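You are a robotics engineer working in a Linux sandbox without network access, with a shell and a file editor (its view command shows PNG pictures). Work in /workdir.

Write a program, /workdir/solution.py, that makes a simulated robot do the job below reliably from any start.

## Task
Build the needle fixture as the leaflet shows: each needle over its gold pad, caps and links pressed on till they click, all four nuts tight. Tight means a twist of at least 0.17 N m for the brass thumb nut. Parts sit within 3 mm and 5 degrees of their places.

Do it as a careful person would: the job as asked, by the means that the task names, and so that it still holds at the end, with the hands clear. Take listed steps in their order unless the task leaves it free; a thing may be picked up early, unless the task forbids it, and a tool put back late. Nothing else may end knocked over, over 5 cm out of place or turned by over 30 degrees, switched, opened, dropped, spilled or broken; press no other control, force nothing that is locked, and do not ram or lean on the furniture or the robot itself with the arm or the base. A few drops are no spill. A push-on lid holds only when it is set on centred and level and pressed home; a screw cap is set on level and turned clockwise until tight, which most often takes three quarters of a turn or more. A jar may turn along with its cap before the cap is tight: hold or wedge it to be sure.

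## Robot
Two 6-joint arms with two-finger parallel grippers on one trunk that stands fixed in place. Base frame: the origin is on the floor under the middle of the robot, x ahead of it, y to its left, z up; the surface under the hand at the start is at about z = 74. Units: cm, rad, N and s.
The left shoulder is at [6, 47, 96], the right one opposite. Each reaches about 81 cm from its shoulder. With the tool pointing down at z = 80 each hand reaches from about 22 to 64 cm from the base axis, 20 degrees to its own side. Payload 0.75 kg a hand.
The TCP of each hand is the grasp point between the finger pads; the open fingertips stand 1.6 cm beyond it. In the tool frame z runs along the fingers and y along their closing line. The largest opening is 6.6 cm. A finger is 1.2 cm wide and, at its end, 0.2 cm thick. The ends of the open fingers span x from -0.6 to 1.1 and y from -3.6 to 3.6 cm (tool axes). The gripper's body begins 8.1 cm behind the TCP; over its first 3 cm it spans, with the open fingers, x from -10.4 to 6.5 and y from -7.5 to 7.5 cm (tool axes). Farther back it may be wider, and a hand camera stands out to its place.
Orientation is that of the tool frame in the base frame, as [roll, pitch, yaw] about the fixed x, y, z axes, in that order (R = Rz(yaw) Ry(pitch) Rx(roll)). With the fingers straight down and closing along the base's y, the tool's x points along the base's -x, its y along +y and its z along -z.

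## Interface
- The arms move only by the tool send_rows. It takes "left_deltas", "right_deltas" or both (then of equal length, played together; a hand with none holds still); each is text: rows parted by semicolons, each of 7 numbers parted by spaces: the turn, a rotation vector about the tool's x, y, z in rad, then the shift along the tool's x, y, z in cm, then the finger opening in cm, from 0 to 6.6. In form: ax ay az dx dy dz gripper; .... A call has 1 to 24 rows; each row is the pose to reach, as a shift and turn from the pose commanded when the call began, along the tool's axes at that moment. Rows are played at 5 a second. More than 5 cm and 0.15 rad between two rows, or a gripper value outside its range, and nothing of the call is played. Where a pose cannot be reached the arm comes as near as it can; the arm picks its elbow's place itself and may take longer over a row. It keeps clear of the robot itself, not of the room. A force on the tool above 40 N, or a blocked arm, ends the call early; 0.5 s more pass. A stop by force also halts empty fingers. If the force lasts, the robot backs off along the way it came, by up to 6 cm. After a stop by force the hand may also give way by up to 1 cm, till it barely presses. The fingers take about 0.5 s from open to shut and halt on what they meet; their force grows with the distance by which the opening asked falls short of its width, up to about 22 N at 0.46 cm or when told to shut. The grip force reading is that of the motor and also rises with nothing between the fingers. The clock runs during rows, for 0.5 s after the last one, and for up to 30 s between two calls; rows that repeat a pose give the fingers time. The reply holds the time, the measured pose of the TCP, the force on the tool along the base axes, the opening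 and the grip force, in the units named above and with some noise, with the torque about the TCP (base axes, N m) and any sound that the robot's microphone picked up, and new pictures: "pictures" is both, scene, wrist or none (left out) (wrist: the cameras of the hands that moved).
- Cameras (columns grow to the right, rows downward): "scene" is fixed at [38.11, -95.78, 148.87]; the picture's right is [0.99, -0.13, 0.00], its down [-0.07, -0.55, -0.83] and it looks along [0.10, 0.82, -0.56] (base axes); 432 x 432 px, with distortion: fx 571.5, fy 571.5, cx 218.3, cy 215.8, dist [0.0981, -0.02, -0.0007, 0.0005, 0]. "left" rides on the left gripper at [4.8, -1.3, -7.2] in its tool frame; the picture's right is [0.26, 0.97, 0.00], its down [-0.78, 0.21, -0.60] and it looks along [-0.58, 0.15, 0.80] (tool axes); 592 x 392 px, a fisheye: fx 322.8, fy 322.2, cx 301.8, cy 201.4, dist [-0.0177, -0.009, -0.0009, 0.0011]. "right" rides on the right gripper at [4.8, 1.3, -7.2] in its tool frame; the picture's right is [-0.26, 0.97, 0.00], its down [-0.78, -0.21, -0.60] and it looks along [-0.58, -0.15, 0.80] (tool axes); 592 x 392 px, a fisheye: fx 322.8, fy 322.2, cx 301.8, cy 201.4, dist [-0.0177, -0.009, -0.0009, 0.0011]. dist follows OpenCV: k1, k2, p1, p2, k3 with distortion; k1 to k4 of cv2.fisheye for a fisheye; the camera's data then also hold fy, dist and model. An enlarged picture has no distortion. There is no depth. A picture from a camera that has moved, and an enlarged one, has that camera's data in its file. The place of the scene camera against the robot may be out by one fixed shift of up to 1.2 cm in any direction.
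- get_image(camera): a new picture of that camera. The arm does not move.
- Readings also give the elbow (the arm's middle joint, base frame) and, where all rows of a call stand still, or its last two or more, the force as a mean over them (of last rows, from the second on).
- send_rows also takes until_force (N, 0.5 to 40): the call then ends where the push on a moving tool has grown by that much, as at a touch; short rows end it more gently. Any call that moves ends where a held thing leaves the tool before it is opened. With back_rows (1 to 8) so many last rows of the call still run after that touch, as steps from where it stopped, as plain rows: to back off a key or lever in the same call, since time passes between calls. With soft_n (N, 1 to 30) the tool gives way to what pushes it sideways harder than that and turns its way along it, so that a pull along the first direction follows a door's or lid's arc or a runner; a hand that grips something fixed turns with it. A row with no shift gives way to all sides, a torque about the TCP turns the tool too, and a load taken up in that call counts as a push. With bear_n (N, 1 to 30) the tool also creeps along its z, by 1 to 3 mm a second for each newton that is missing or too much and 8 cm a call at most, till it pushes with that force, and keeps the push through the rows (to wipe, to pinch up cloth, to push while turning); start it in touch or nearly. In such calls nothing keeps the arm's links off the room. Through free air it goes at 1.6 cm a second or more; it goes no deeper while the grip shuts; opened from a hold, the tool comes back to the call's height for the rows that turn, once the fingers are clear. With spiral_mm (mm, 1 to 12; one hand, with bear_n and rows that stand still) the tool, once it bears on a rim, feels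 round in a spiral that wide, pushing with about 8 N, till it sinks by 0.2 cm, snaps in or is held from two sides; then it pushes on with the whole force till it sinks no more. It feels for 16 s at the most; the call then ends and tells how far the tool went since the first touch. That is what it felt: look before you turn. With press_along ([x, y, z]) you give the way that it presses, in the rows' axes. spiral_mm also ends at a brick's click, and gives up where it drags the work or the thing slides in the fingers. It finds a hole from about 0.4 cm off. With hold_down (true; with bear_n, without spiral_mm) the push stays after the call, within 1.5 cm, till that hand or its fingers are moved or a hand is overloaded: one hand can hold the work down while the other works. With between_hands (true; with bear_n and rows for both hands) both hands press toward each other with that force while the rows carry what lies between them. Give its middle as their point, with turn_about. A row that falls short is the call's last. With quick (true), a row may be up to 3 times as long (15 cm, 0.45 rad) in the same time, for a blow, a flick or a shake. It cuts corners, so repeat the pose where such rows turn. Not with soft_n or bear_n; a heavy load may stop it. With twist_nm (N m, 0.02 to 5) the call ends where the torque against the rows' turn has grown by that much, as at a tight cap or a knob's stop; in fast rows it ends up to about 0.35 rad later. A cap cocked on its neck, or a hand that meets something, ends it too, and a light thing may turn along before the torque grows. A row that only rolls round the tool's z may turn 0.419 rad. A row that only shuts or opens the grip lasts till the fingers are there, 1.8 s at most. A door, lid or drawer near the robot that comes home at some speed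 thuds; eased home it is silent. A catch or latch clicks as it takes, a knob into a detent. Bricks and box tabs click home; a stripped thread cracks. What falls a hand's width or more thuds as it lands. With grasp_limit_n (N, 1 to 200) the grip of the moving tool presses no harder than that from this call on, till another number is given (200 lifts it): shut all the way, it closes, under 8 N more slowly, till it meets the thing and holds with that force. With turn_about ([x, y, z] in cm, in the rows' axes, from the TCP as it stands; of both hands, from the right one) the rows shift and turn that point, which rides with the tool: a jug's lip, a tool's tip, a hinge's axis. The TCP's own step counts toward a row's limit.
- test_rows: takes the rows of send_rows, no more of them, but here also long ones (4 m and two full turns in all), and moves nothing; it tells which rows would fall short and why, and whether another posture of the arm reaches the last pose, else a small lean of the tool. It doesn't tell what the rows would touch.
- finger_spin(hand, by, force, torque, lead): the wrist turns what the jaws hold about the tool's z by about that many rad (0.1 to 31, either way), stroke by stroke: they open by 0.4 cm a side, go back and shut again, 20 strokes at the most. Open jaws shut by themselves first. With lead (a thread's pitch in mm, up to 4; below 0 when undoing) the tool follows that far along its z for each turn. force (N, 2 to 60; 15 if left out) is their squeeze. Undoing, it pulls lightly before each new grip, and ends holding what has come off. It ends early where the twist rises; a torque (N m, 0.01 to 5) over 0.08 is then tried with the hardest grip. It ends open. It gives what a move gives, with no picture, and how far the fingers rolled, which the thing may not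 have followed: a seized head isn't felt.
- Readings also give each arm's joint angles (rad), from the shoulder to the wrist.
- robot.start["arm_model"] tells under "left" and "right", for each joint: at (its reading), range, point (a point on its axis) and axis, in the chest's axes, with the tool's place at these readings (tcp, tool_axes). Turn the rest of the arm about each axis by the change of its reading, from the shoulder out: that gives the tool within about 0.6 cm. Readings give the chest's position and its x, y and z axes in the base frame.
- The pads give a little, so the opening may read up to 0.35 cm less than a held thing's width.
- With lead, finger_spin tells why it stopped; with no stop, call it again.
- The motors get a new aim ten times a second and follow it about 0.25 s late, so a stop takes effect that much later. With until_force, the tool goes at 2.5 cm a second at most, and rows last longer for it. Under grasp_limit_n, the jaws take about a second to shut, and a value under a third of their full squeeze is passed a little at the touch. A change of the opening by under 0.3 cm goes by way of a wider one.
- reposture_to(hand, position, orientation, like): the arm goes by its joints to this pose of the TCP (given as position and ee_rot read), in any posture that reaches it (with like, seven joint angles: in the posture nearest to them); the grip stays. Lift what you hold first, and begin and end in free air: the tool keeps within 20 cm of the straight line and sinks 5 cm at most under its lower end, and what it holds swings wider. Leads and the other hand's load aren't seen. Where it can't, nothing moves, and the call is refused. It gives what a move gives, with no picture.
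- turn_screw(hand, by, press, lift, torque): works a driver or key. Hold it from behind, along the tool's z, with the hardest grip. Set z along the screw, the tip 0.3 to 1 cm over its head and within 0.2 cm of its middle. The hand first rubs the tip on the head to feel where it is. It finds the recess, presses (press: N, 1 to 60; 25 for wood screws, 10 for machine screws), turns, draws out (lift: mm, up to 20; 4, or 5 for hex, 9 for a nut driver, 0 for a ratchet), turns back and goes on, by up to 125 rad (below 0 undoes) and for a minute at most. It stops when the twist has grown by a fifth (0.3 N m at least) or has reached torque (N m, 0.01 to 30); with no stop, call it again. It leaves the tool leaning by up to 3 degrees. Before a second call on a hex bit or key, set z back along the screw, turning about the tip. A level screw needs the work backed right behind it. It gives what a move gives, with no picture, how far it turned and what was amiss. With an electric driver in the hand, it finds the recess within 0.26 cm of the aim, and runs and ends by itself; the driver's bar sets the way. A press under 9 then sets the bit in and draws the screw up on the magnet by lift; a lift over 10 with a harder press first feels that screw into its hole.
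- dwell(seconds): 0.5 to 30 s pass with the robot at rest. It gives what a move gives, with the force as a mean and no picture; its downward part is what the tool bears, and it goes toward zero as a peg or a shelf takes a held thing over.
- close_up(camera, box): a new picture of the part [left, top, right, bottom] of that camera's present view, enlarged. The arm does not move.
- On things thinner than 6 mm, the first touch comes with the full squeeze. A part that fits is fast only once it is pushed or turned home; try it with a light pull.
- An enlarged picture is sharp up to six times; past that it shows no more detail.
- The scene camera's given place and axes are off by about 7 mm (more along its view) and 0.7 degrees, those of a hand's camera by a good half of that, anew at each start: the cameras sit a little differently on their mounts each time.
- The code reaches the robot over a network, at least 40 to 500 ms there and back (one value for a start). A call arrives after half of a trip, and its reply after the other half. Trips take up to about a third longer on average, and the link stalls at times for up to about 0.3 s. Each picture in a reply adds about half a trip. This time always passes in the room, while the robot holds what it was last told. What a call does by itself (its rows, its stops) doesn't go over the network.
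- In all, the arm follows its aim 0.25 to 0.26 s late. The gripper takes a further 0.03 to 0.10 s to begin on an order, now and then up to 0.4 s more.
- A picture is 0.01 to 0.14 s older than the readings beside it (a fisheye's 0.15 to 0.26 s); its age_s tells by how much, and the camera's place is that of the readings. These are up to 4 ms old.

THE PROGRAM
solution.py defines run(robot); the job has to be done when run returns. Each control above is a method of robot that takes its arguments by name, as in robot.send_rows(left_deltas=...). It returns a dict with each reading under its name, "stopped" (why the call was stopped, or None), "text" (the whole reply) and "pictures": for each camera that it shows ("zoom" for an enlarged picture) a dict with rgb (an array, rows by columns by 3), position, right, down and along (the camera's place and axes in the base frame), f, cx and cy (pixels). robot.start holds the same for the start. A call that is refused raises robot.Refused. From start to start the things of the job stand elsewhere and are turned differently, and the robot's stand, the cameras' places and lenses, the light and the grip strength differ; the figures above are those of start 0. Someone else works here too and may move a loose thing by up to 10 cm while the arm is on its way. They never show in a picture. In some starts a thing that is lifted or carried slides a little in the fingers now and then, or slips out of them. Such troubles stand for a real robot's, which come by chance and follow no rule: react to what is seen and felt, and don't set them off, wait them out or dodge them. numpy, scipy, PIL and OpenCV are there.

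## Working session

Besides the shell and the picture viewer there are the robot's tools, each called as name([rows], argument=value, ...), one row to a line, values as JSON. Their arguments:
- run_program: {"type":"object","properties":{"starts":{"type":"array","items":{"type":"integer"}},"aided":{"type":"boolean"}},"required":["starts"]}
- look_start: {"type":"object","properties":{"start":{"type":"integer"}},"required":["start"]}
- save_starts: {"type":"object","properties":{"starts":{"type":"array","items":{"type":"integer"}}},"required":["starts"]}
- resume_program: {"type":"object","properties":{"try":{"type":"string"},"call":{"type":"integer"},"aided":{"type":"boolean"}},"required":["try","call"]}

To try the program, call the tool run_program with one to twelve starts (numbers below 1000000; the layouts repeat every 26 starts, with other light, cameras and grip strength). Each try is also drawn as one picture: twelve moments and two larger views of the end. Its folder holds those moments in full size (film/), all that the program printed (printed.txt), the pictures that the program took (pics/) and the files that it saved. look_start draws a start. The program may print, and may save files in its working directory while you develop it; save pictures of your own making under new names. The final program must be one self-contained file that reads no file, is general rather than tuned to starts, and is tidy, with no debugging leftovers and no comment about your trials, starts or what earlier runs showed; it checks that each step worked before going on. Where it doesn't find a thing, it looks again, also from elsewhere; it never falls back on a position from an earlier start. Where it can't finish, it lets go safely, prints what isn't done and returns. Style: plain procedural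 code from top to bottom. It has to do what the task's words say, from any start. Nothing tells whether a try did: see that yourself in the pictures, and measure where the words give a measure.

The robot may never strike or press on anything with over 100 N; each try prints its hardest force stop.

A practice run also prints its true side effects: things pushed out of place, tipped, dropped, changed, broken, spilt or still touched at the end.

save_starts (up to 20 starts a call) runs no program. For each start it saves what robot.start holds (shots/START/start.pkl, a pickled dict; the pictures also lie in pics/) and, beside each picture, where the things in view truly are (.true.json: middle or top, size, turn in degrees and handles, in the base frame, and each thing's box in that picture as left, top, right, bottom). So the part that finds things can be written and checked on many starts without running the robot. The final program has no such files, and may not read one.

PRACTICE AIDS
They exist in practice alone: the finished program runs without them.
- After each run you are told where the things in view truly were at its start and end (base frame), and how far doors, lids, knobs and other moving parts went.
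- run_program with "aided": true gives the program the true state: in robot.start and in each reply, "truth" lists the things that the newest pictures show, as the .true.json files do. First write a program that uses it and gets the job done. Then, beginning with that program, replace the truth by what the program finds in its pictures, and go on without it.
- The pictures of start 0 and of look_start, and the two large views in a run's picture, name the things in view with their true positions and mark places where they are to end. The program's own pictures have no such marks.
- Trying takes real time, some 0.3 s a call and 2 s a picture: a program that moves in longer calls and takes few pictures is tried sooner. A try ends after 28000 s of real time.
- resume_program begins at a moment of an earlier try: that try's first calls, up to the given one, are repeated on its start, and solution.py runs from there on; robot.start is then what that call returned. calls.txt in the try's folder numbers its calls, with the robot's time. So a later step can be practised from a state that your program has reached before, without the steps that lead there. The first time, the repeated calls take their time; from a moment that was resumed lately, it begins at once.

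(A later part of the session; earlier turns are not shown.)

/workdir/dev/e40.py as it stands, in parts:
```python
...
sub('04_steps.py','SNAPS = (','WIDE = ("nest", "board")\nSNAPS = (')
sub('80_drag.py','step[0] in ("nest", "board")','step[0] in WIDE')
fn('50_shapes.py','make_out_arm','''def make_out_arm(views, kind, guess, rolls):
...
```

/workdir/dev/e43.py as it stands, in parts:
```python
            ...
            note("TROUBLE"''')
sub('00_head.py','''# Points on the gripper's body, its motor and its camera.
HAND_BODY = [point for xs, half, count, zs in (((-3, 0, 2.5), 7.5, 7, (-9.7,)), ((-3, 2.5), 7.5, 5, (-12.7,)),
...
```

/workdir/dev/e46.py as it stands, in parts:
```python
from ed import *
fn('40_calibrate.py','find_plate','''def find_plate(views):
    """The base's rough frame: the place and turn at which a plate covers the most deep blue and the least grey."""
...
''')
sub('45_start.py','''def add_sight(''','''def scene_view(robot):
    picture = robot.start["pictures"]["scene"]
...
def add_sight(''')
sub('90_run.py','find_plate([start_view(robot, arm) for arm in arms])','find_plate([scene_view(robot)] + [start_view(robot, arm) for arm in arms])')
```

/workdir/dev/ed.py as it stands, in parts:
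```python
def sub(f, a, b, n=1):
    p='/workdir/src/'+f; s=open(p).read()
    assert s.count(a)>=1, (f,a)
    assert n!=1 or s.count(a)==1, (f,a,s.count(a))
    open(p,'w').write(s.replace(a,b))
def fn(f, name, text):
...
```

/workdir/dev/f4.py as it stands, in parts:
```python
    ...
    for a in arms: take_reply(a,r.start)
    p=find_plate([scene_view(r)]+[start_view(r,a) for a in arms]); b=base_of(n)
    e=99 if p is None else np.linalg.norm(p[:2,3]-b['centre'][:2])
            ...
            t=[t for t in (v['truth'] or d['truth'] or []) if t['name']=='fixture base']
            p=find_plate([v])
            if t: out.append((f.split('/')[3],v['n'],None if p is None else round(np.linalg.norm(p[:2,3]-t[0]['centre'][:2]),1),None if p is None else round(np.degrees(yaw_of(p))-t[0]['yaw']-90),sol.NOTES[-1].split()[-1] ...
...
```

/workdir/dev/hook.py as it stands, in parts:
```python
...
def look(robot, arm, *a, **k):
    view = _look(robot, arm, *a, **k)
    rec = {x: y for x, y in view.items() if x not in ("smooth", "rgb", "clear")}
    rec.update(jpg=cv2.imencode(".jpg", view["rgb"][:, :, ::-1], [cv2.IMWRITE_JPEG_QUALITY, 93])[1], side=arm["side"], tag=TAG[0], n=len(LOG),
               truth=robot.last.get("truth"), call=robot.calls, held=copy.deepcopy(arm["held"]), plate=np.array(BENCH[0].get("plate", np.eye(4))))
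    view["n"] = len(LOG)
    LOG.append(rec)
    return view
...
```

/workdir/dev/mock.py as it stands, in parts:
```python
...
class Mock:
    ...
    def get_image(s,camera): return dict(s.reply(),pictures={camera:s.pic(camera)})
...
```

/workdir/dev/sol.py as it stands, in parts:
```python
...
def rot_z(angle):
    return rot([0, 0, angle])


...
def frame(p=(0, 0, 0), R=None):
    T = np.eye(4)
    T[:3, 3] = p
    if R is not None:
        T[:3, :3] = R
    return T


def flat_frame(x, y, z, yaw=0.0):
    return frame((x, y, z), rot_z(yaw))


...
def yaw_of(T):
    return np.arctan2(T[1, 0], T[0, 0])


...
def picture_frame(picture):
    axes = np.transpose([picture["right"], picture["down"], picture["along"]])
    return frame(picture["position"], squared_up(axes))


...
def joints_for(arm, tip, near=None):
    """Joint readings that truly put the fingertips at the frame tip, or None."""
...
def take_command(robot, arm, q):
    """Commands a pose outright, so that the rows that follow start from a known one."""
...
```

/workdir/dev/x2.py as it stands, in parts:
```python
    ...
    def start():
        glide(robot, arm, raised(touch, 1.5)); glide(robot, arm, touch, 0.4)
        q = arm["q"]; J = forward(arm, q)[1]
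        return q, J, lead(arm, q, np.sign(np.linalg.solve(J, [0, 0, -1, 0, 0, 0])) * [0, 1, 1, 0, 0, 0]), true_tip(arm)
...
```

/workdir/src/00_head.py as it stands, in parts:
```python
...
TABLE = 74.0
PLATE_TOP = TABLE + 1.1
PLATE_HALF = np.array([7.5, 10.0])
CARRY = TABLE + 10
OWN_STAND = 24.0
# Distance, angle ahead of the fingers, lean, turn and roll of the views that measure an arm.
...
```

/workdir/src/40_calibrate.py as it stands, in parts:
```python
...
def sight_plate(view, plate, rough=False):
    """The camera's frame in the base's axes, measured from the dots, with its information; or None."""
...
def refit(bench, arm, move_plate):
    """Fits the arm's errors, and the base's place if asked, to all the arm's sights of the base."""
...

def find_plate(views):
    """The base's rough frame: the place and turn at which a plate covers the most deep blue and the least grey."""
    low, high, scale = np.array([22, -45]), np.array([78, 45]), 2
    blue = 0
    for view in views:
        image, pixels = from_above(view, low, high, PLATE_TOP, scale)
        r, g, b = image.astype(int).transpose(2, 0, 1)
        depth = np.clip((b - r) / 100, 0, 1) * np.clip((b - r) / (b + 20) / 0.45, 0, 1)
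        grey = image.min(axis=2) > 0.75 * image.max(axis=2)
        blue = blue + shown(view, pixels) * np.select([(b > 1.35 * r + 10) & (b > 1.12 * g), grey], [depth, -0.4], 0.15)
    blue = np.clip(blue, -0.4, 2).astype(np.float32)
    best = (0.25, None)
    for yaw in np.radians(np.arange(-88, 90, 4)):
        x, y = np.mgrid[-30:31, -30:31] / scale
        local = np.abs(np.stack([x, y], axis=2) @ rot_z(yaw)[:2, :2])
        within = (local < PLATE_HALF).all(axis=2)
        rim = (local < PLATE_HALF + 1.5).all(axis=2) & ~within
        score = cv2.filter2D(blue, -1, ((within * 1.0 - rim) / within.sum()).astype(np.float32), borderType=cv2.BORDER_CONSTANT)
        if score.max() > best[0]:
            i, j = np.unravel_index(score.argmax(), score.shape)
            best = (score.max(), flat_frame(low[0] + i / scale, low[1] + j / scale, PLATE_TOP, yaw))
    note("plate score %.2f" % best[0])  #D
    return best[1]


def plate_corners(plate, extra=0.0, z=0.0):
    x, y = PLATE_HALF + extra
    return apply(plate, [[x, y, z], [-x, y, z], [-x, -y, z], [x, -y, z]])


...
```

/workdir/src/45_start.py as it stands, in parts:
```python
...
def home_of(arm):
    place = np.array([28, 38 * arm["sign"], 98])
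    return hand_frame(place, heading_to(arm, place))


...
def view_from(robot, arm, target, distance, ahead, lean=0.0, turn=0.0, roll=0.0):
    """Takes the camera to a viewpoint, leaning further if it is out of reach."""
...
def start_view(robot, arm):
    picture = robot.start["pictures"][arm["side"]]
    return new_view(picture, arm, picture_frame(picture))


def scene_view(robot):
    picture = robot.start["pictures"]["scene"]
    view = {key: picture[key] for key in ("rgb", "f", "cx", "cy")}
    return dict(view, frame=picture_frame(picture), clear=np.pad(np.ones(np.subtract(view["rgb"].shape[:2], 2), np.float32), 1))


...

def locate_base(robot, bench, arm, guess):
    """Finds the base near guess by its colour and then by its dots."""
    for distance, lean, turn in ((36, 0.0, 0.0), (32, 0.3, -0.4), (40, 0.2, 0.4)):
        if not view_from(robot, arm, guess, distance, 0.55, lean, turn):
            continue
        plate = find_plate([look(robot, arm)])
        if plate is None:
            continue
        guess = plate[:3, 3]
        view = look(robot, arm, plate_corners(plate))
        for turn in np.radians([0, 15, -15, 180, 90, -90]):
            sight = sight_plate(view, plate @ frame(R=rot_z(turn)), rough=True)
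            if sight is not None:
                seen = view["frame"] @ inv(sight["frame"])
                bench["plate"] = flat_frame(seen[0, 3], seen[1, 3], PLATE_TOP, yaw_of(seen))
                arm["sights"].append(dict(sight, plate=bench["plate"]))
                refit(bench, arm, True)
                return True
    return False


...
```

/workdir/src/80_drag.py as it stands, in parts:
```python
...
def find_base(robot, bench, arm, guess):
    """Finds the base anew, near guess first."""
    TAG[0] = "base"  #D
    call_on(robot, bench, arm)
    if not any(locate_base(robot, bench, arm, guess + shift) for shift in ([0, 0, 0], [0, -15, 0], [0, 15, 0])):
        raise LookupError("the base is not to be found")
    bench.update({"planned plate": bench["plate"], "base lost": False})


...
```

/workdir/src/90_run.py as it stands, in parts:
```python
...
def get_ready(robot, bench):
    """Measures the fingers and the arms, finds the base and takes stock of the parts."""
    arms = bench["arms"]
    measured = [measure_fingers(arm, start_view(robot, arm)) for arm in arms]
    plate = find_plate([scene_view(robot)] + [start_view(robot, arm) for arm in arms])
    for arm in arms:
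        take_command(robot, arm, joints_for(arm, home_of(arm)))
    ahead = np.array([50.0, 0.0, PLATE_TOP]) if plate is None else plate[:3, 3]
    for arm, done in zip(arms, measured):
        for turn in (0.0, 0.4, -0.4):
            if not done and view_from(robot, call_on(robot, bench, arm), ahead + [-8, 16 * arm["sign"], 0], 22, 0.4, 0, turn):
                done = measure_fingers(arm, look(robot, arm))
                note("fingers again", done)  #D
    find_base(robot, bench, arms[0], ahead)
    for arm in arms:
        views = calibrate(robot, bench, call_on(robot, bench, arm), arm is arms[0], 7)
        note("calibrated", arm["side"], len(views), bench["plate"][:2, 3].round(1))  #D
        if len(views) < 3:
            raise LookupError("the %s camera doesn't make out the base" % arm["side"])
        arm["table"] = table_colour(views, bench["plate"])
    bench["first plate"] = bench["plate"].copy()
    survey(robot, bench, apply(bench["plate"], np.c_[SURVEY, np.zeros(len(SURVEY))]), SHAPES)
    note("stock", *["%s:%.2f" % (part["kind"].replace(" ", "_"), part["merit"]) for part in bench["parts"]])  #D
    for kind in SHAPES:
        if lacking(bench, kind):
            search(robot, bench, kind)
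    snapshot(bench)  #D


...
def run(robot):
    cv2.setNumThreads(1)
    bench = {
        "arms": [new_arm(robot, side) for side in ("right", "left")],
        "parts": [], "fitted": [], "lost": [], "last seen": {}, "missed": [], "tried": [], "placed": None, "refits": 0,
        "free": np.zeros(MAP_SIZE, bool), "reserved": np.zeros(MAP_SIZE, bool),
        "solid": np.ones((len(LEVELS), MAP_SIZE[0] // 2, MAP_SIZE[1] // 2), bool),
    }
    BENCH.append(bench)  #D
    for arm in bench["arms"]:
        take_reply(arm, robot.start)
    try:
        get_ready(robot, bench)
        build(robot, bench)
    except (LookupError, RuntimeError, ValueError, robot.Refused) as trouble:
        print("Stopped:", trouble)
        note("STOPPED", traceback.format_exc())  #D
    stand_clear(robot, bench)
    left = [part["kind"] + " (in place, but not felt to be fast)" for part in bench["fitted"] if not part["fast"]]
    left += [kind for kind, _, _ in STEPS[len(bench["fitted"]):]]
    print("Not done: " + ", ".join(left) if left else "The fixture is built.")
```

View /workdir/pics/m.png

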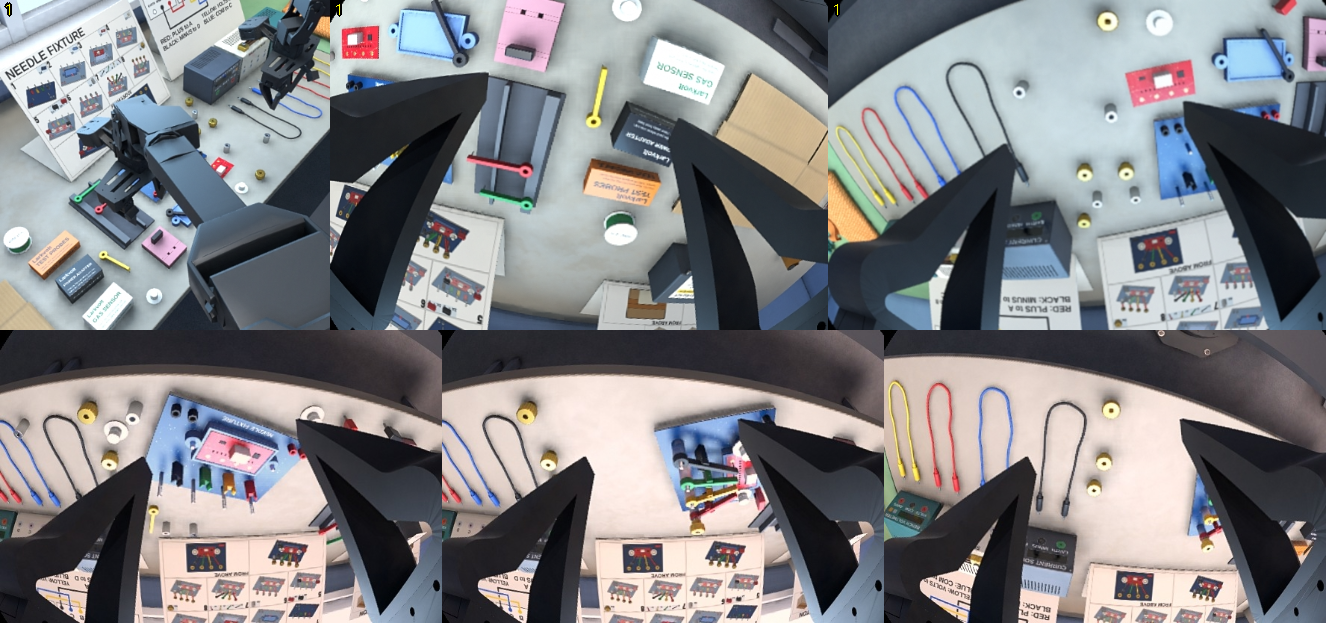

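```bash
cd /workdir/dev; cat > e47.py <<'E'
from ed import *
sub('40_calibrate.py','''def find_plate(views):
    """The base's rough frame: the place and turn at which a plate covers the most deep blue and the least grey."""''','''def find_plate(views, guess):
    """The base's rough frame: the place near guess, and the turn, at which a plate covers the most deep blue."""''')
sub('40_calibrate.py','''    best = (0.25, None)
''','''    distance = np.linalg.norm(np.stack(np.indices(blue.shape), axis=2) / scale + low - guess[:2], axis=2)
    best = (0.15, None)
''')
sub('40_calibrate.py','''        score = cv2.filter2D(blue, -1, ((within * 1.0 - rim) / within.sum()).astype(np.float32), borderType=cv2.BORDER_CONSTANT)
''','''        kernel = ((within * 1.0 - rim) / within.sum()).astype(np.float32)
        score = cv2.filter2D(blue, -1, kernel, borderType=cv2.BORDER_CONSTANT) - 0.02 * np.maximum(0, distance - 20)
''')
fn('45_start.py','scene_view','''def scene_view(picture):
    view = {key: picture[key] for key in ("rgb", "f", "cx", "cy")}
    clear = np.pad(np.ones(np.subtract(view["rgb"].shape[:2], 2), np.float32), 1)
    return dict(view, frame=picture_frame(picture), clear=clear)
''')
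fn('45_start.py','locate_base','''def locate_base(robot, bench, arm, guess):
    """Finds the base near guess by its colour, or where it was last, and makes sure of it by its dots."""
    for distance, lean, turn in ((36, 0.0, 0.0), (32, 0.3, -0.4), (40, 0.2, 0.4)):
        if not view_from(robot, arm, guess, distance, 0.55, lean, turn):
            continue
        plates = [plate for plate in (find_plate([look(robot, arm)], guess), bench["plate"]) if plate is not None]
        if not plates:
            continue
        guess = plates[0][:3, 3]
        view = look(robot, arm, plate_corners(plates[0]))
        for turn, plate in product(np.radians([0, 15, -15, 180, 90, -90]), plates):
            sight = sight_plate(view, plate @ frame(R=rot_z(turn)), rough=True)
            if sight is not None:
                seen = view["frame"] @ inv(sight["frame"])
                bench["plate"] = flat_frame(seen[0, 3], seen[1, 3], PLATE_TOP, yaw_of(seen))
                arm["sights"].append(dict(sight, plate=bench["plate"]))
                refit(bench, arm, True)
                return True
    return False
''')
sub('90_run.py','''    plate = find_plate([scene_view(robot)] + [start_view(robot, arm) for arm in arms])
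    for arm in arms:
        take_command(robot, arm, joints_for(arm, home_of(arm)))
    ahead = np.array([50.0, 0.0, PLATE_TOP]) if plate is None else plate[:3, 3]
''','''    views = [scene_view(robot.start["pictures"]["scene"])] + [start_view(robot, arm) for arm in arms]
    for arm in arms:
        take_command(robot, arm, joints_for(arm, home_of(arm)))
    plate = find_plate(views + [scene_view(robot.get_image(camera="scene")["pictures"]["scene"])], AHEAD)
    ahead = AHEAD if plate is None else plate[:3, 3]
''')
sub('90_run.py','''"placed": None, "refits": 0,''','''"placed": None, "refits": 0,
        "plate": None,''')
sub('80_drag.py','''    if not any(locate_base(robot, bench, arm, guess + shift) for shift in ([0, 0, 0], [0, -15, 0], [0, 15, 0])):
''','''    if not any(locate_base(robot, bench, arm, place) for place in (guess, AHEAD, AHEAD - [0, 16, 0], AHEAD + [0, 16, 0])):
''')
sub('00_head.py','''CARRY = TABLE + 10
''','''AHEAD = np.array([52.0, 0.0, PLATE_TOP])
CARRY = TABLE + 10
''')
E
python3 e47.py; sed -i 's/np.array(BENCH\[0\].get("plate", np.eye(4)))/np.array(np.eye(4) if BENCH[0]["plate"] is None else BENCH[0]["plate"])/' hook.py; ./build.sh; sed -i 's/find_plate(\[scene_view(r)\]+\[start_view(r,a) for a in arms\])/find_plate([scene_view(r.start["pictures"]["scene"])]+[start_view(r,a) for a in arms],AHEAD)/; s/p=find_plate(\[v\])/p=find_plate([v],np.array(t[0]["centre"] if t else AHEAD)+[3,4,0])/' f4.py; python3 f4.py | sed 's/np.float64//g'; grep -n "find_plate\|base lost" ../src/*
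```

```text
2582 solution.py
[[0.    0.4  ]
 [0.5   0.88 ]
 [1.5   1.3  ]
 [2.839 1.6  ]
 [3.536 1.74 ]]
[[16.     3.536  1.08 ]
 [61.     3.536  0.93 ]]
145
[('023_start4', 0, (4.2), 12, '0.78'), ('024_start19', 86, (1.5), -1, '0.28'), ('024_start19', 159, (1.2), 1, '0.33'), ('024_start19', 160, (1.2), -3, '0.20'), ('024_start19', 161, (1.6), -3, '0.43'), ('024_start19', 162, None, None, '0.15'), ('024_start19', 163, (4.1), 89, '0.23'), ('024_start19', 164, (2.1), -7, '0.25'), ('024_start19', 165, (1.1), 1, '0.19'), ('024_start19', 166, (1.2), 1, '0.22'), ('024_start19', 167, (1.1), 1, '0.42'), ('024_start28', 195, (0.4), 0, '0.40'), ('024_start28', 196, (0.8), 0, '0.35'), ('024_start28', 197, (0.4), 0, '0.41'), ('024_start32', 178, (1.9), -2, '0.48'), ('024_start32', 181, (2.3), 1, '0.44'), ('025_start35', 0, (1.5), 0, '0.26'), ('025_start35', 1, None, None, '0.15'), ('025_start35', 3, None, None, '0.15'), ('025_start35', 5, None, None, '0.15'), ('025_start35', 6, None, None, '0.15'), ('025_start35', 7, None, None, '0.15'), ('025_start37', 0, (1.4), 0, '0.22'), ('025_start37', 2, (1.0), 0, '0.15'), ('025_start37', 4, (1.8), 0, '0.18'), ('025_start37', 6, None, None, '0.15'), ('025_start37', 8, (1.0), 0, '0.32'), ('025_start37', 10, None, None, '0.15'), ('025_start45', 0, (4.1), 0, '0.90'), ('025_start59', 0, (3.8), 0, '0.37'), ('025_start59', 2, None, None, '0.15'), ('025_start59', 4, None, None, '0.15'), ('025_start59', 6, None, None, '0.15'), ('025_start59', 8, (1.4), 0, '0.28'), ('025_start59', 10, None, None, '0.15'), ('026_start29', 0, None, None, '0.15'), ('026_start29', 1, None, None, '0.15'), ('026_start29', 3, None, None, '0.15'), ('026_start29', 5, None, None, '0.15'), ('026_start29', 6, None, None, '0.15'), ('026_start29', 8, (4.5), 0, '0.23'), ('026_start38',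 0, (2.0), 0, '0.38'), ('026_start38', 2, None, None, '0.15'), ('026_start38', 4, (2.5), 0, '0.43'), ('026_start38', 6, None, None, '0.15'), ('026_start38', 8, None, None, '0.15'), ('026_start38', 10, (2.5), 0, '0.42'), ('026_start41', 103, (18.4), -8, '0.63'), ('026_start42', 0, (3.0), 0, '0.31'), ('026_start42', 1, None, None, '0.15'), ('026_start42', 3, (3.6), 0, '0.22'), ('026_start42', 5, None, None, '0.15'), ('026_start42', 7, (2.5), 0, '0.23'), ('026_start42', 9, (3.6), 0, '0.18'), ('026_start54', 0, None, None, '0.15'), ('026_start54', 2, None, None, '0.15'), ('026_start54', 4, (1.4), 0, '0.48'), ('026_start61', 0, None, None, '0.15'), ('026_start61', 1, None, None, '0.15'), ('026_start61', 2, (3.0), 0, '0.19'), ('026_start61', 3, None, None, '0.15'), ('026_start61', 4, None, None, '0.15'), ('026_start61', 5, None, None, '0.15'), ('026_start61', 6, (0.5), 0, '0.21'), ('026_start61', 8, None, None, '0.15'), ('026_start61', 10, (2.5), 0, '0.30'), ('026_start71', 0, (4.5), 4, '0.90')]
../src/40_calibrate.py:99:def find_plate(views, guess):
../src/45_start.py:118:        plates = [plate for plate in (find_plate([look(robot, arm)], guess), bench["plate"]) if plate is not None]
../src/75_fit.py:18:    bench["base lost"] = True
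../src/80_drag.py:98:    bench.update({"planned plate": bench["plate"], "base lost": False})
../src/80_drag.py:129:    bench["base lost"] = True
../src/90_run.py:12:    plate = find_plate(views + [scene_view(robot.get_image(camera="scene")["pictures"]["scene"])], AHEAD)
../src/90_run.py:38:    if bench["base lost"]:
```

```bash
cd /workdir; cat src/03_parts.py src/04_steps.py src/55_map.py src/57_stock.py
```

```text
# The parts.  A solid is (x, y, bottom, top, radius) or (x, y, bottom, top, half along x, half along y);
# a mark is an outline on one: (x, y, z, radius) or (x, y, z, half along x, half along y).
# "period" is the turn about z after which a part looks the same; "rests" are (roll, pitch, height) as it may lie.
QUARTER = np.pi / 2
SHAPES = {
    "nest": {"colour": "blue", "count": 1, "period": np.pi, "rests": [(0, 0, 0)],
             "solids": [(0, 0, 0, 1.24, 4.75, 2.83), (5.6, 0, 0, 1.24, 0.935), (-5.6, 0, 0, 1.24, 0.935)],
             "marks": [(0, 0, 1.24, 4.35, 2.5), (5.6, 0, 1.24, 0.33), (-5.6, 0, 1.24, 0.33)]},
    "board": {"colour": "red", "count": 1, "period": 2 * np.pi, "rests": [(0, 0, 0)],
              "solids": [(0, 0, 0, 0.16, 4.3, 2.39), (0, -0.9, 0.16, 1.64, 1.09, 0.735)],
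              "marks": [(x, 1.6, 0.17, 0.295) for x in (-3, -1, 1, 3)]},
    "cap": {"colour": "white", "count": 2, "period": 0, "rests": [(0, 0, 0), (0, 2.04, 0), (0, np.pi, 0)],
            "solids": [(0, 0, 0, 0.25, 1.6), (0, 0, 0.25, 1.68, 0.785)], "marks": []},
    "pillar": {"colour": "steel", "count": 4, "period": 0, "rests": [(0, 0, 0), (0, QUARTER, 0)],
               "solids": [(0, 0, 0.07, 2.33, 0.79), (0, 0, 0, 2.4, 0.72)], "marks": [(0, 0, 2.4, 0.37), (0, 0, 0, 0.37)]},
    "nut": {"colour": "brass", "count": 4, "period": 0, "rests": [(0, 0, 0), (0, QUARTER, 0), (0, np.pi, 0)],
            "solids": [(0, 0, 0.82, 1.85, 1.19), (0, 0, 0, 0.82, 0.82)],
            "marks": [(0, 0, 1.93, 1.07), (0, 0, 1.93, 0.335), (0, 0, 0, 0.335)]},
}
for COLOUR in ("red", "black"):
    SHAPES[COLOUR + " link"] = {
        "colour": COLOUR, "count": 1, "period": np.pi, "rests": [(0, 0, 0), (QUARTER, 0, 0), (np.pi, 0, 0)],
        "solids": [(0, 0, 1.2, 2.95, 1.45, 0.53), (0.95, 0, 0, 1.18, 0.15), (-0.95, 0, 0, 1.18, 0.15)],
        "marks": [(0, 0, 3.05, 1.33, 0.39)]}
for COLOUR, LENGTH in (("red", 8.1), ("yellow", 7.02), ("green", 7.02), ("black", 8.1)):
    SHAPES[COLOUR + " arm"] = {
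        "colour": COLOUR, "count": 1, "period": 2 * np.pi,
        "rests": [(0, -0.16, 0), (0, 0, 0.9), (QUARTER, 0.07, 0), (0, -0.55, 0)],
        "solids": [(0, 0, 0, 0.89, 0.895), ((LENGTH + 0.85) / 2, 0, 0.02, 0.86, (LENGTH - 0.85) / 2, 0.285),
                   (LENGTH - 0.28, 0, -1.19, 0.02, 0.09)],
        "marks": [(0, 0, 0.89, 0.34), (0, 0, 0, 0.34)]}
# Ranges of log(red / green), log(blue / green) and log(brightness) for each colour.
COLOURS = {
    "red": [(0.4, 3), (-0.15, 0.6), (3, 6)], "yellow": [(-0.05, 0.35), (-2, -0.3), (3.5, 6)],
    "brass": [(-0.05, 0.4), (-2, -0.25), (3.5, 6)], "green": [(-2, -0.35), (-0.8, -0.08), (3, 6)],
    "blue": [(-0.7, -0.18), (0.07, 0.7), (4.4, 6)], "black": [(-0.25, 0.1), (-0.1, 0.3), (0, 4.7)],
    "white": [(-0.15, 0.08), (-0.08, 0.15), (5.0, 6)], "steel": [(-0.25, 0.1), (-0.1, 0.3), (4.0, 6)],
}
RANDOM = np.random.default_rng(0)

# The base, in its own axes, from the top of its plate.
STUDS = [(5.2, y) for y in (7.2, 2.4, -2.4, -7.2)]
PINS = [(-3, y) for y in (5.6, -5.6)]
SOCKETS = [(-6.2, y) for y in (8.75, 6.85, -6.85, -8.75)]
ARM_YAWS = [np.arctan2(pad - y, -1.4 - x) for (x, y), pad in zip(STUDS, (3, 1, -1, -3))]
BASE = {"solids": [(0, 0, -1.1, 0, *PLATE_HALF)] + [(*at, 0, 4.0, 0.3) for at in STUDS] + [(*at, 0, 2.2, 0.3) for at in PINS]
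        + [(*at, 0, 1.15, 0.55) for at in SOCKETS]
        + [(x + 3 * np.cos(yaw), y + 3 * np.sin(yaw), 0, 3.25, 0.75) for (x, y), yaw in zip(STUDS, ARM_YAWS)]}
# The leaflet's steps: a part, its x, y, z and yaw on the base, and how far over that it first touches.
STEPS = ([("nest", (-3, 0, 0, QUARTER), 2.2), ("board", (-3, 0, 1.0, -QUARTER), 0.25)]
         + [("cap", (*at, 1.24, 0), 1.0) for at in PINS]
         + [("red link", (-6.2, 7.8, 0, QUARTER), 1.15), ("black link", (-6.2, -7.8, 0, QUARTER), 1.15)]
         + [("pillar", (*at, 0, 0), 4.0) for at in STUDS]
         + [(colour + " arm", (*at, 2.4, yaw), 1.6)
            for colour, at, yaw in zip(("red", "yellow", "green", "black"), STUDS, ARM_YAWS)]
         + [("nut", (*at, 3.3, 0), 0.7) for at in STUDS])
WIDE = ("nest", "board")
SNAPS = ("cap", "red link", "black link")
# The twist at which a nut counts as tight, and the fingertips' height over its seat while they turn it.
NUT_TWIST = 0.21
NUT_GRIP = 0.8

# Ways to hold a part: where the pads touch, where the fingertips then are (across and past that), the widths along
# y and z there, the hand's headings, its largest lean, its rolls, and a cost; from 5 on the part can't be fitted so.
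# For reach or room, the hand may come at some with a skew (tilt, turn and shift) that the shutting fingers take out.
ROUND = np.arange(36) * np.pi / 18
ALONG = np.array([0, np.pi])
SIDES = np.arange(4) * QUARTER
SQUARE = [(0, 0, 0)]
TURNED = SQUARE + [(0, way * turn, 0) for way in (-1, 1) for turn in (0.25, 0.5, 0.75)]
SKEWED = TURNED + [(turn, 0, 0) for _, turn, _ in TURNED[1:]]
ASIDE = SQUARE + [(way * tilt, 0, way * shift) for way in (-1, 1) for tilt, shift in ((0.28, 0), (0, 1.25), (0, 1.7))]
GRIPS = {
    "nest": [((x, 0, 0.75), (0, 0.45), (5.66, 0), ALONG, 0.8, [0], SQUARE, abs(x) / 4) for x in (0, -2.4, 2.4)],
    "board": [((0, -0.9, 1.1), (0, 0.5), (1.47, 0), ALONG, 0.9, [0], TURNED, 0),
              ((0, -0.9, 1.1), (0, 0.5), (2.18, 0), ALONG + QUARTER, 0.9, [0], SQUARE, 0.5)],
    "cap": [((0, 0, 1.15), (0, 0.45), (1.57, 0), ROUND, 0.9, [0], ASIDE, 0),
            ((0, 0, 0.12), (0, 0.3), (3.2, 0), ROUND, 3.2, [0], SQUARE, 7)],
    "pillar": [((0, 0, 1.7), (0, 0.6), (1.58, 0), ROUND, 2.5, [0], ASIDE, 0),
               ((0, 0, 1.8), (0, 0.2), (1.58, 0), ROUND, 0.9, [0], SQUARE, 14)],
    "nut": [((0, 0, 1.3), (0.33, 1.0), (2.38, 0), ROUND, 0, [0], SQUARE, 0),
            ((0, 0, 1.35), (0, 0.6), (2.38, 0), ROUND, 3.2, [0], ASIDE, 5),
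            ((0, 0, 1.35), (0, 0.25), (2.38, 0), ROUND, 0.9, [0], SQUARE, 14),
            ((0, 0, 0.35), (0, 0.25), (1.64, 0), ROUND, 3.2, [0], SQUARE, 14)],
    "link": [((0, 0, 2.4), (0, 0.5), (1.08, 0), ALONG, 0.9, [0], TURNED, 0),
             ((0, 0, 2.2), (0, 0.4), (2.98, 0), ALONG + QUARTER, 3.2, [0], SQUARE, 1)],
    "arm": [((0, 0, 0.55), (0, 0.3), (1.79, 0), np.pi + np.array([0, -0.4, 0.4]), 0.9, [0], SQUARE, 0),
            ((0, 0, 0.55), (0, 0.3), (1.79, 0), [0, -0.4, 0.4], 0.9, [0], SQUARE, 5),
            ((0, 0, 0.44), (0, 0.2), (1.79, 0.89), ALONG, 0.9, SIDES[1:], SQUARE, 5),
            ((0, 0, 0.44), (0, -0.35), (1.79, 0.89), ALONG, 0.5, SIDES[1::2], SQUARE, 13),
            ((2.0, 0, 0.44), (0, 0.25), (0.57, 0.84), ALONG, 0.9, SIDES, SKEWED, 7),
            ((4.5, 0, 0.44), (0, 0.25), (0.57, 0.84), ALONG, 0.9, SIDES, SKEWED, 7)],
    "socket": [((0, 0, 0.7), (0, 0.4), (1.1, 0), ROUND, 0.9, [0], SQUARE, 0)],
}
# How a held part may have moved: its slide along the fingers, the spread of x, y, z, pitch and swivel, and a doubt.
SLIDES = [(0.0, (0.12, 0.02, 0.0, 0.0, 0.05), 0.0), (0.1, (0.15, 0.02, 0.15, 0.0, 0.05), 0.03),
          (0.5, (0.2, 0.02, 0.2, 0.0, 0.05), 0.03), (0.1, (0.25, 0.02, 0.25, 0.12, 0.15), 0.14)]


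# ---------------------------------------------------------------- a map of the table

def map_points(z, step=1):
    x, y = np.mgrid[0:MAP_SIZE[0]:step, 0:MAP_SIZE[1]:step] * CELL + MAP_LOW[:, None, None]
    return np.dstack([x, y, np.full(x.shape, z)])


def cells_of(points):
    cells = np.clip(np.round((points[..., :2] - MAP_LOW) / CELL).astype(int), 0, np.subtract(MAP_SIZE, 1))
    return cells[..., 0], cells[..., 1]


def widened(layer, distance):
    size = 2 * int(round(distance / CELL)) + 1
    return cv2.dilate(layer.astype(np.float32), cv2.getStructuringElement(cv2.MORPH_ELLIPSE, (size, size)))


def table_colour(views, plate):
    """The table's colour for one camera, taken from round the base."""
    corners = plate_corners(plate, 3.0, TABLE - PLATE_TOP)
    ring = np.concatenate([line(a, b, 0.5)[:, :3] for a, b in zip(corners, np.roll(corners, 1, axis=0))])
    colours = []
    for view in views:
        pixels = project(view, ring)
        colours.append(sample(view["rgb"], pixels[None])[0][shown(view, pixels)])
    colours = np.log(np.concatenate(colours) + 10.0)
    grey = np.ptp(colours, axis=1) < 0.2
    colours = colours[grey] if grey.sum() > 20 else colours
    return np.median(colours[colours[:, 1] >= np.percentile(colours[:, 1], 40)], axis=0)


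def bare_table(view, colour):
    """The pixels that show the table: wide, smooth stretches of its colour."""
    level = np.log(softened(view, 0.7 + view["f"] / 900) + 10) - colour
    slope = np.hypot(cv2.Sobel(level, -1, 1, 0), cv2.Sobel(level, -1, 0, 1)).max(axis=2) / 8 * view["f"] / 34
    bare = (np.ptp(level, axis=2) < 0.1) & (np.abs(level[..., 1] + 0.05) < 0.42) & (slope < 0.35) & (view["clear"] > 0.015)
    _, labels, stats, _ = cv2.connectedComponentsWithStats(bare.astype(np.uint8), connectivity=4)
    return (bare & (stats[labels, cv2.CC_STAT_AREA] > (0.2 * view["f"]) ** 2)).astype(np.uint8)


def note_heights(bench, view, colour):
    """Strikes from the map whatever the view looks through on its way to the bare table; gives the bare pixels."""
    bare = bare_table(view, colour)
    for level, z in zip(bench["solid"], LEVELS):
        points = map_points(TABLE + z, 2)[level]
        if len(points):
            pixels = np.clip(project(view, points), 0, np.subtract(bare.shape[::-1], 1)).astype(int)
            level[level] = bare[pixels[:, 1], pixels[:, 0]] == 0
    return bare


def note_table(bench, view, colour):
    """The same for a view from above, which also tells where the table is free."""
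    pixels = project(view, map_points(TABLE).reshape(-1, 3)).reshape(MAP_SIZE + (2,))
    bench["free"] |= sample(note_heights(bench, view, colour), pixels) > 0


def heights(things):
    """How high some shapes, each at its pose, stand over each cell of the table."""
    layer = np.zeros(MAP_SIZE, np.float32)
    for shape, pose in things:
        points = apply(pose, body_of(shape, 0.18))
        np.maximum.at(layer, cells_of(points), np.maximum(points[:, 2] - TABLE, 0.05))
    return layer


def shapes_of(parts):
    return [(SHAPES[part["kind"]], part["pose"]) for part in parts]


def on_base(bench, plate):
    """The base and what is fitted to it, were it at plate."""
    return [(BASE, plate)] + [(SHAPES[part["kind"]], plate @ part["goal"]) for part in bench["fitted"]]


def note_clutter(bench):
    """Notes where things that are no part of the job stand, and how high they may be."""
    bench["free"] |= widened(heights(on_base(bench, bench["plate"]) + shapes_of(bench["parts"])) > 0, 1.2) > 0
    _, labels, stats, _ = cv2.connectedComponentsWithStats((~bench["free"]).astype(np.uint8))
    bench["free"] |= stats[labels, cv2.CC_STAT_AREA] < 1.5 / CELL ** 2
    top = cv2.resize(np.cumprod(bench["solid"], axis=0).sum(axis=0).astype(np.float32), MAP_SIZE[::-1])
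    bench["front edge"] = np.argmax(bench["free"].sum(axis=1) > 30 / CELL) + int(1.5 / CELL)
    top[:bench["front edge"]] = 0
    bench["clutter"] = top * ~bench["free"]


def obstacles(things, clutter):
    """Height maps of what the hand must not touch, should keep off, had better keep off, and might touch."""
    layer = heights(things)
    layer[:int((OWN_STAND - MAP_LOW[0]) / CELL)] = 10
    layers = np.dstack([layer, widened(layer, 0.5), widened(layer, 1.2), cv2.GaussianBlur(widened(clutter, 0.5), (0, 0), 2)])
    return np.where(layers > 0, layers, [-0.4, -1, -1, -1]).astype(np.float32)


# ---------------------------------------------------------------- the loose parts

def place_of(part):
    return apply(part["pose"], middle_of(SHAPES[part["kind"]]))


def box_round(centre, radius):
    return np.asarray(centre) + radius * np.r_[np.eye(3), -np.eye(3)]


def look_at(robot, arm, part, extra):
    return look(robot, arm, box_round(place_of(part), radius_of(SHAPES[part["kind"]]) + extra))


def over_plate(plate, points, extra=0.0):
    return (np.abs(apply(inv(plate), points)[..., :2]) < PLATE_HALF + extra).all(axis=-1)


def others_than(bench, part):
    return [other for other in bench["parts"] if other is not part]


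def lacking(bench, kind):
    return sum(part["kind"] == kind for part in bench["parts"] + bench["fitted"]) < SHAPES[kind]["count"]


def taken(bench, kind, pose):
    """Whether a known part fills the room of one at pose, or has its ring where an arm's would be; arms lie on wide parts."""
    known = [(part["kind"], part["pose"]) for part in bench["parts"]]
    known += [(part["kind"], bench["plate"] @ part["goal"]) for part in bench["fitted"]]
    core = apply(pose, core_of(SHAPES[kind]))
    for other, T in known:
        if ("arm" in kind and other in WIDE) or ("arm" in other and kind in WIDE):
            continue
        if "arm" in kind and np.linalg.norm((T - pose)[:2, 3]) < 1.2:
            return True
        if (cKDTree(apply(T, body_of(SHAPES[other]))).query(core)[0] < 0.4).mean() > 0.4:
            return True
    return False


def views_of(views, centre, radius):
    """The views that show most of a ball, the nearest to straight above it first."""
    def fault(view):
        way = view["frame"][:3, 3] - centre
        return 3 * (1 - shown(view, project(view, box_round(centre, radius))).mean()) - way[2] / np.linalg.norm(way)
    return [view for view in sorted(views, key=fault) if fault(view) < 0.2]


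def hemmed_in(bench, kind, pose):
    """The doubt about a part with no bare table round it; only the needle arms have a rack to lie on."""
    if "arm" in kind:
        return 0.0
    around = circle(0, 0, 0, radius_of(SHAPES[kind]) + 1.0)[:, :3] + apply(pose, middle_of(SHAPES[kind]))
    return 0.6 * max(0.0, 0.45 - (bench["free"][cells_of(around)] | over_plate(bench["plate"], around)).mean())


def examine(bench, views, kind, guess, rolls):
    """A part fitted to the views near guess, with its merit and that of the view in which it shows least."""
    if "arm" in kind:
        pose = make_out_arm(views, kind, guess, rolls)
        merits = [merit_of([view], kind, pose) for view in views]
        doubt = 0.08 * (len(views) == 1)
    else:
        depth = 0.8 if over_plate(bench["plate"], apply(guess, middle_of(SHAPES[kind]))) else 0.05
        groups = [views] if depth > 0.5 else [[view] for view in views]
        poses = [make_out(group, kind, [guess], 0.3, depth, depth / 10) for group in groups]
        merits = [merit_of(group, kind, pose) for group, pose in zip(groups, poses)]
        pose = poses[np.argmax(merits)]
        doubt = hemmed_in(bench, kind, pose)
    return {"kind": kind, "pose": pose, "merit": 0.68 * max(merits) + 0.32 * min(merits) - doubt, "weakest": min(merits)}


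def odds(bench, find):
    """A find's merit, with more if it lies where the table was bare and less if that place has come to nothing."""
    core = apply(find["pose"], core_of(SHAPES[find["kind"]]))
    bare = (bench["free"][cells_of(core)] & ~over_plate(bench["plate"], core)).mean()
    near = max(1.5, radius_of(SHAPES[find["kind"]]))
    tries = sum(kind == find["kind"] and np.linalg.norm(place_of(find) - place) < near for kind, place in bench["tried"])
    return find["merit"] + 0.08 * bare - 0.05 * tries


def inspect(robot, bench, part):
    """The part as two close views show it, in whichever way it rests."""
    kind, centre = part["kind"], place_of(part)
    arm, views = call_on(robot, bench, nearest_arm(bench, centre)), []
    for lean, roll in ((0.0, 0.3), (0.35, -0.35), (0.2, 0.0)):
        if len(views) < 2 and view_from(robot, arm, centre, 23, 0.3, lean, 0.0, roll):
            views.append(look_at(robot, arm, part, 2.0))
    if not views:
        return part
    finds = [examine(bench, views, kind, part["pose"], 4)]
    if finds[0]["merit"] < SURE and "arm" not in kind:
        for rest in SHAPES[kind]["rests"]:
            spots = sorted(spot(views[0], SHAPES[kind], rest, centre, 1.5), key=lambda item: -item[0])
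            finds += [examine(bench, views, kind, pose, 4) for _, pose in spots[:1]]
    return max(finds, key=lambda find: find["merit"])


def candidates(bench, views, kind, rest, anywhere):
    """The best places for a part that rests so, each fitted to its view and to one more."""
    shape, finds, tried = SHAPES[kind], [], []
    spots = [(score - hemmed_in(bench, kind, pose), pose, view) for view in views
             for score, pose in spot(view, shape, rest, view["target"], 11)]
    for score, pose, view in sorted(spots, key=lambda item: -item[0]):
        centre = apply(pose, middle_of(shape))
        enough = sum(find["merit"] > SURE + 0.1 for find in finds) >= shape["count"]
        if enough or score < 0.4 or len(tried) >= shape["count"] + (11 if anywhere else 4):
            break
        if (all(np.linalg.norm((centre - other)[:2]) > 0.3 * radius_of(shape) + 0.7 for other in tried)
                and (anywhere or not over_plate(bench["plate"], centre, -1.0)) and not taken(bench, kind, pose)):
            tried.append(centre)
            second = views_of([other for other in views if other is not view], centre, 0.8 * radius_of(shape))[:1]
            finds.append(examine(bench, [view] + second, kind, pose, 1 if lean_of(pose) < 1 else 2))
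    return finds


def take_stock(robot, bench, views, kind, anywhere):
    """Adds the parts of a kind that the views show, the likeliest rest first; gives what is still in doubt after a closer look."""
    finds, doubts = [], []
    for rest in SHAPES[kind]["rests"] + [None]:
        if rest and lacking(bench, kind):
            finds = sorted(finds + candidates(bench, views, kind, rest, anywhere), key=lambda find: -odds(bench, find))
        while finds and odds(bench, finds[0]) > (LIKELY if rest else FAINT) and lacking(bench, kind) and len(doubts) < 5:
            find = closer = finds.pop(0)
            if taken(bench, kind, find["pose"]):
                continue
            if find["merit"] < SURE or "arm" in kind:
                closer = inspect(robot, bench, find)
                note("inspect %s %.2f -> %.2f odds %.2f" % (kind, find["merit"], closer["merit"], odds(bench, closer)), place_of(closer).round(1), "lean %.0f" % np.degrees(lean_of(closer["pose"])))  #D
            if odds(bench, closer) > FOUND and not taken(bench, kind, closer["pose"]):
                bench["parts"].append(closer)
            else:
                doubts.append(dict(closer if closer["merit"] > find["merit"] - 0.1 else find,
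                                   merit=(find["merit"] + closer["merit"]) / 2))
    return doubts


def survey(robot, bench, targets, kinds, turn=0.0, anywhere=False):
    """Looks down on each target, maps the table there and looks for what is lacking of these kinds; gives the doubts."""
    TAG[0] = "survey"  #D
    views = []
    for target in targets:
        arm = call_on(robot, bench, nearest_arm(bench, target))
        view = look_down(robot, arm, target, turn)
        if view is not None:
            note_table(bench, view, arm["table"])
            note_heights(bench, look(robot, arm), arm["table"])
            views.append(view)
    TAG[0] = "inspect"  #D
    doubts = [find for kind in kinds for find in take_stock(robot, bench, views, kind, anywhere)]
    note_clutter(bench)
    return doubts


def search(robot, bench, kind, needed=False):
    """Looks for a part where it was last seen, round there and all over the table; if it is needed, a faint one will do."""
    everywhere = apply(bench["first plate"], np.c_[SURVEY, np.zeros(len(SURVEY))])
    rounds = [(everywhere, 0.4, LIKELY)] + [(everywhere + [4, -5, 0], -0.4, FAINT)] * needed
    if kind in bench["last seen"]:
        last = bench["last seen"][kind]
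        rounds = [(last + [[0, -4, 0], [0, 4, 0]], 0.0, FOUND),
                  (last + [[8, 8, 0], [8, -8, 0], [-8, -8, 0], [-8, 8, 0]], 0.5, FOUND)] + rounds
    known, doubts = len(bench["parts"]), []
    for targets, turn, least in rounds:
        note("search", kind, len(targets))  #D
        doubts += [find for find in survey(robot, bench, targets, [kind], turn, True) if not taken(bench, kind, find["pose"])]
        doubts.sort(key=lambda find: -odds(bench, find))
        if len(bench["parts"]) == known and doubts and odds(bench, doubts[0]) > least:
            bench["parts"].append(doubts[0])
            bench["tried"].append((kind, place_of(doubts[0])))
            note("  doubtful %.2f" % doubts[0]["merit"], place_of(doubts[0]).round(1))  #D
        if len(bench["parts"]) > known:
            return True
    return False


def lose(bench, part):
    """Strikes off a part that isn't where it was thought to be, so that it is looked for next."""
    bench["parts"] = others_than(bench, part)
    bench["last seen"][part["kind"]] = place_of(part)
    bench["lost"].append(part["kind"])


def lying_on(bench, part):
    """A part that lies on this one, or None."""
    mine = heights(shapes_of([part]))
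    for other in others_than(bench, part):
        if "arm" in other["kind"] and place_of(other)[2] > place_of(part)[2]:
            if ((heights(shapes_of([other])) > 0) & (mine > 0)).sum() > 3:
                return other
    return None
```

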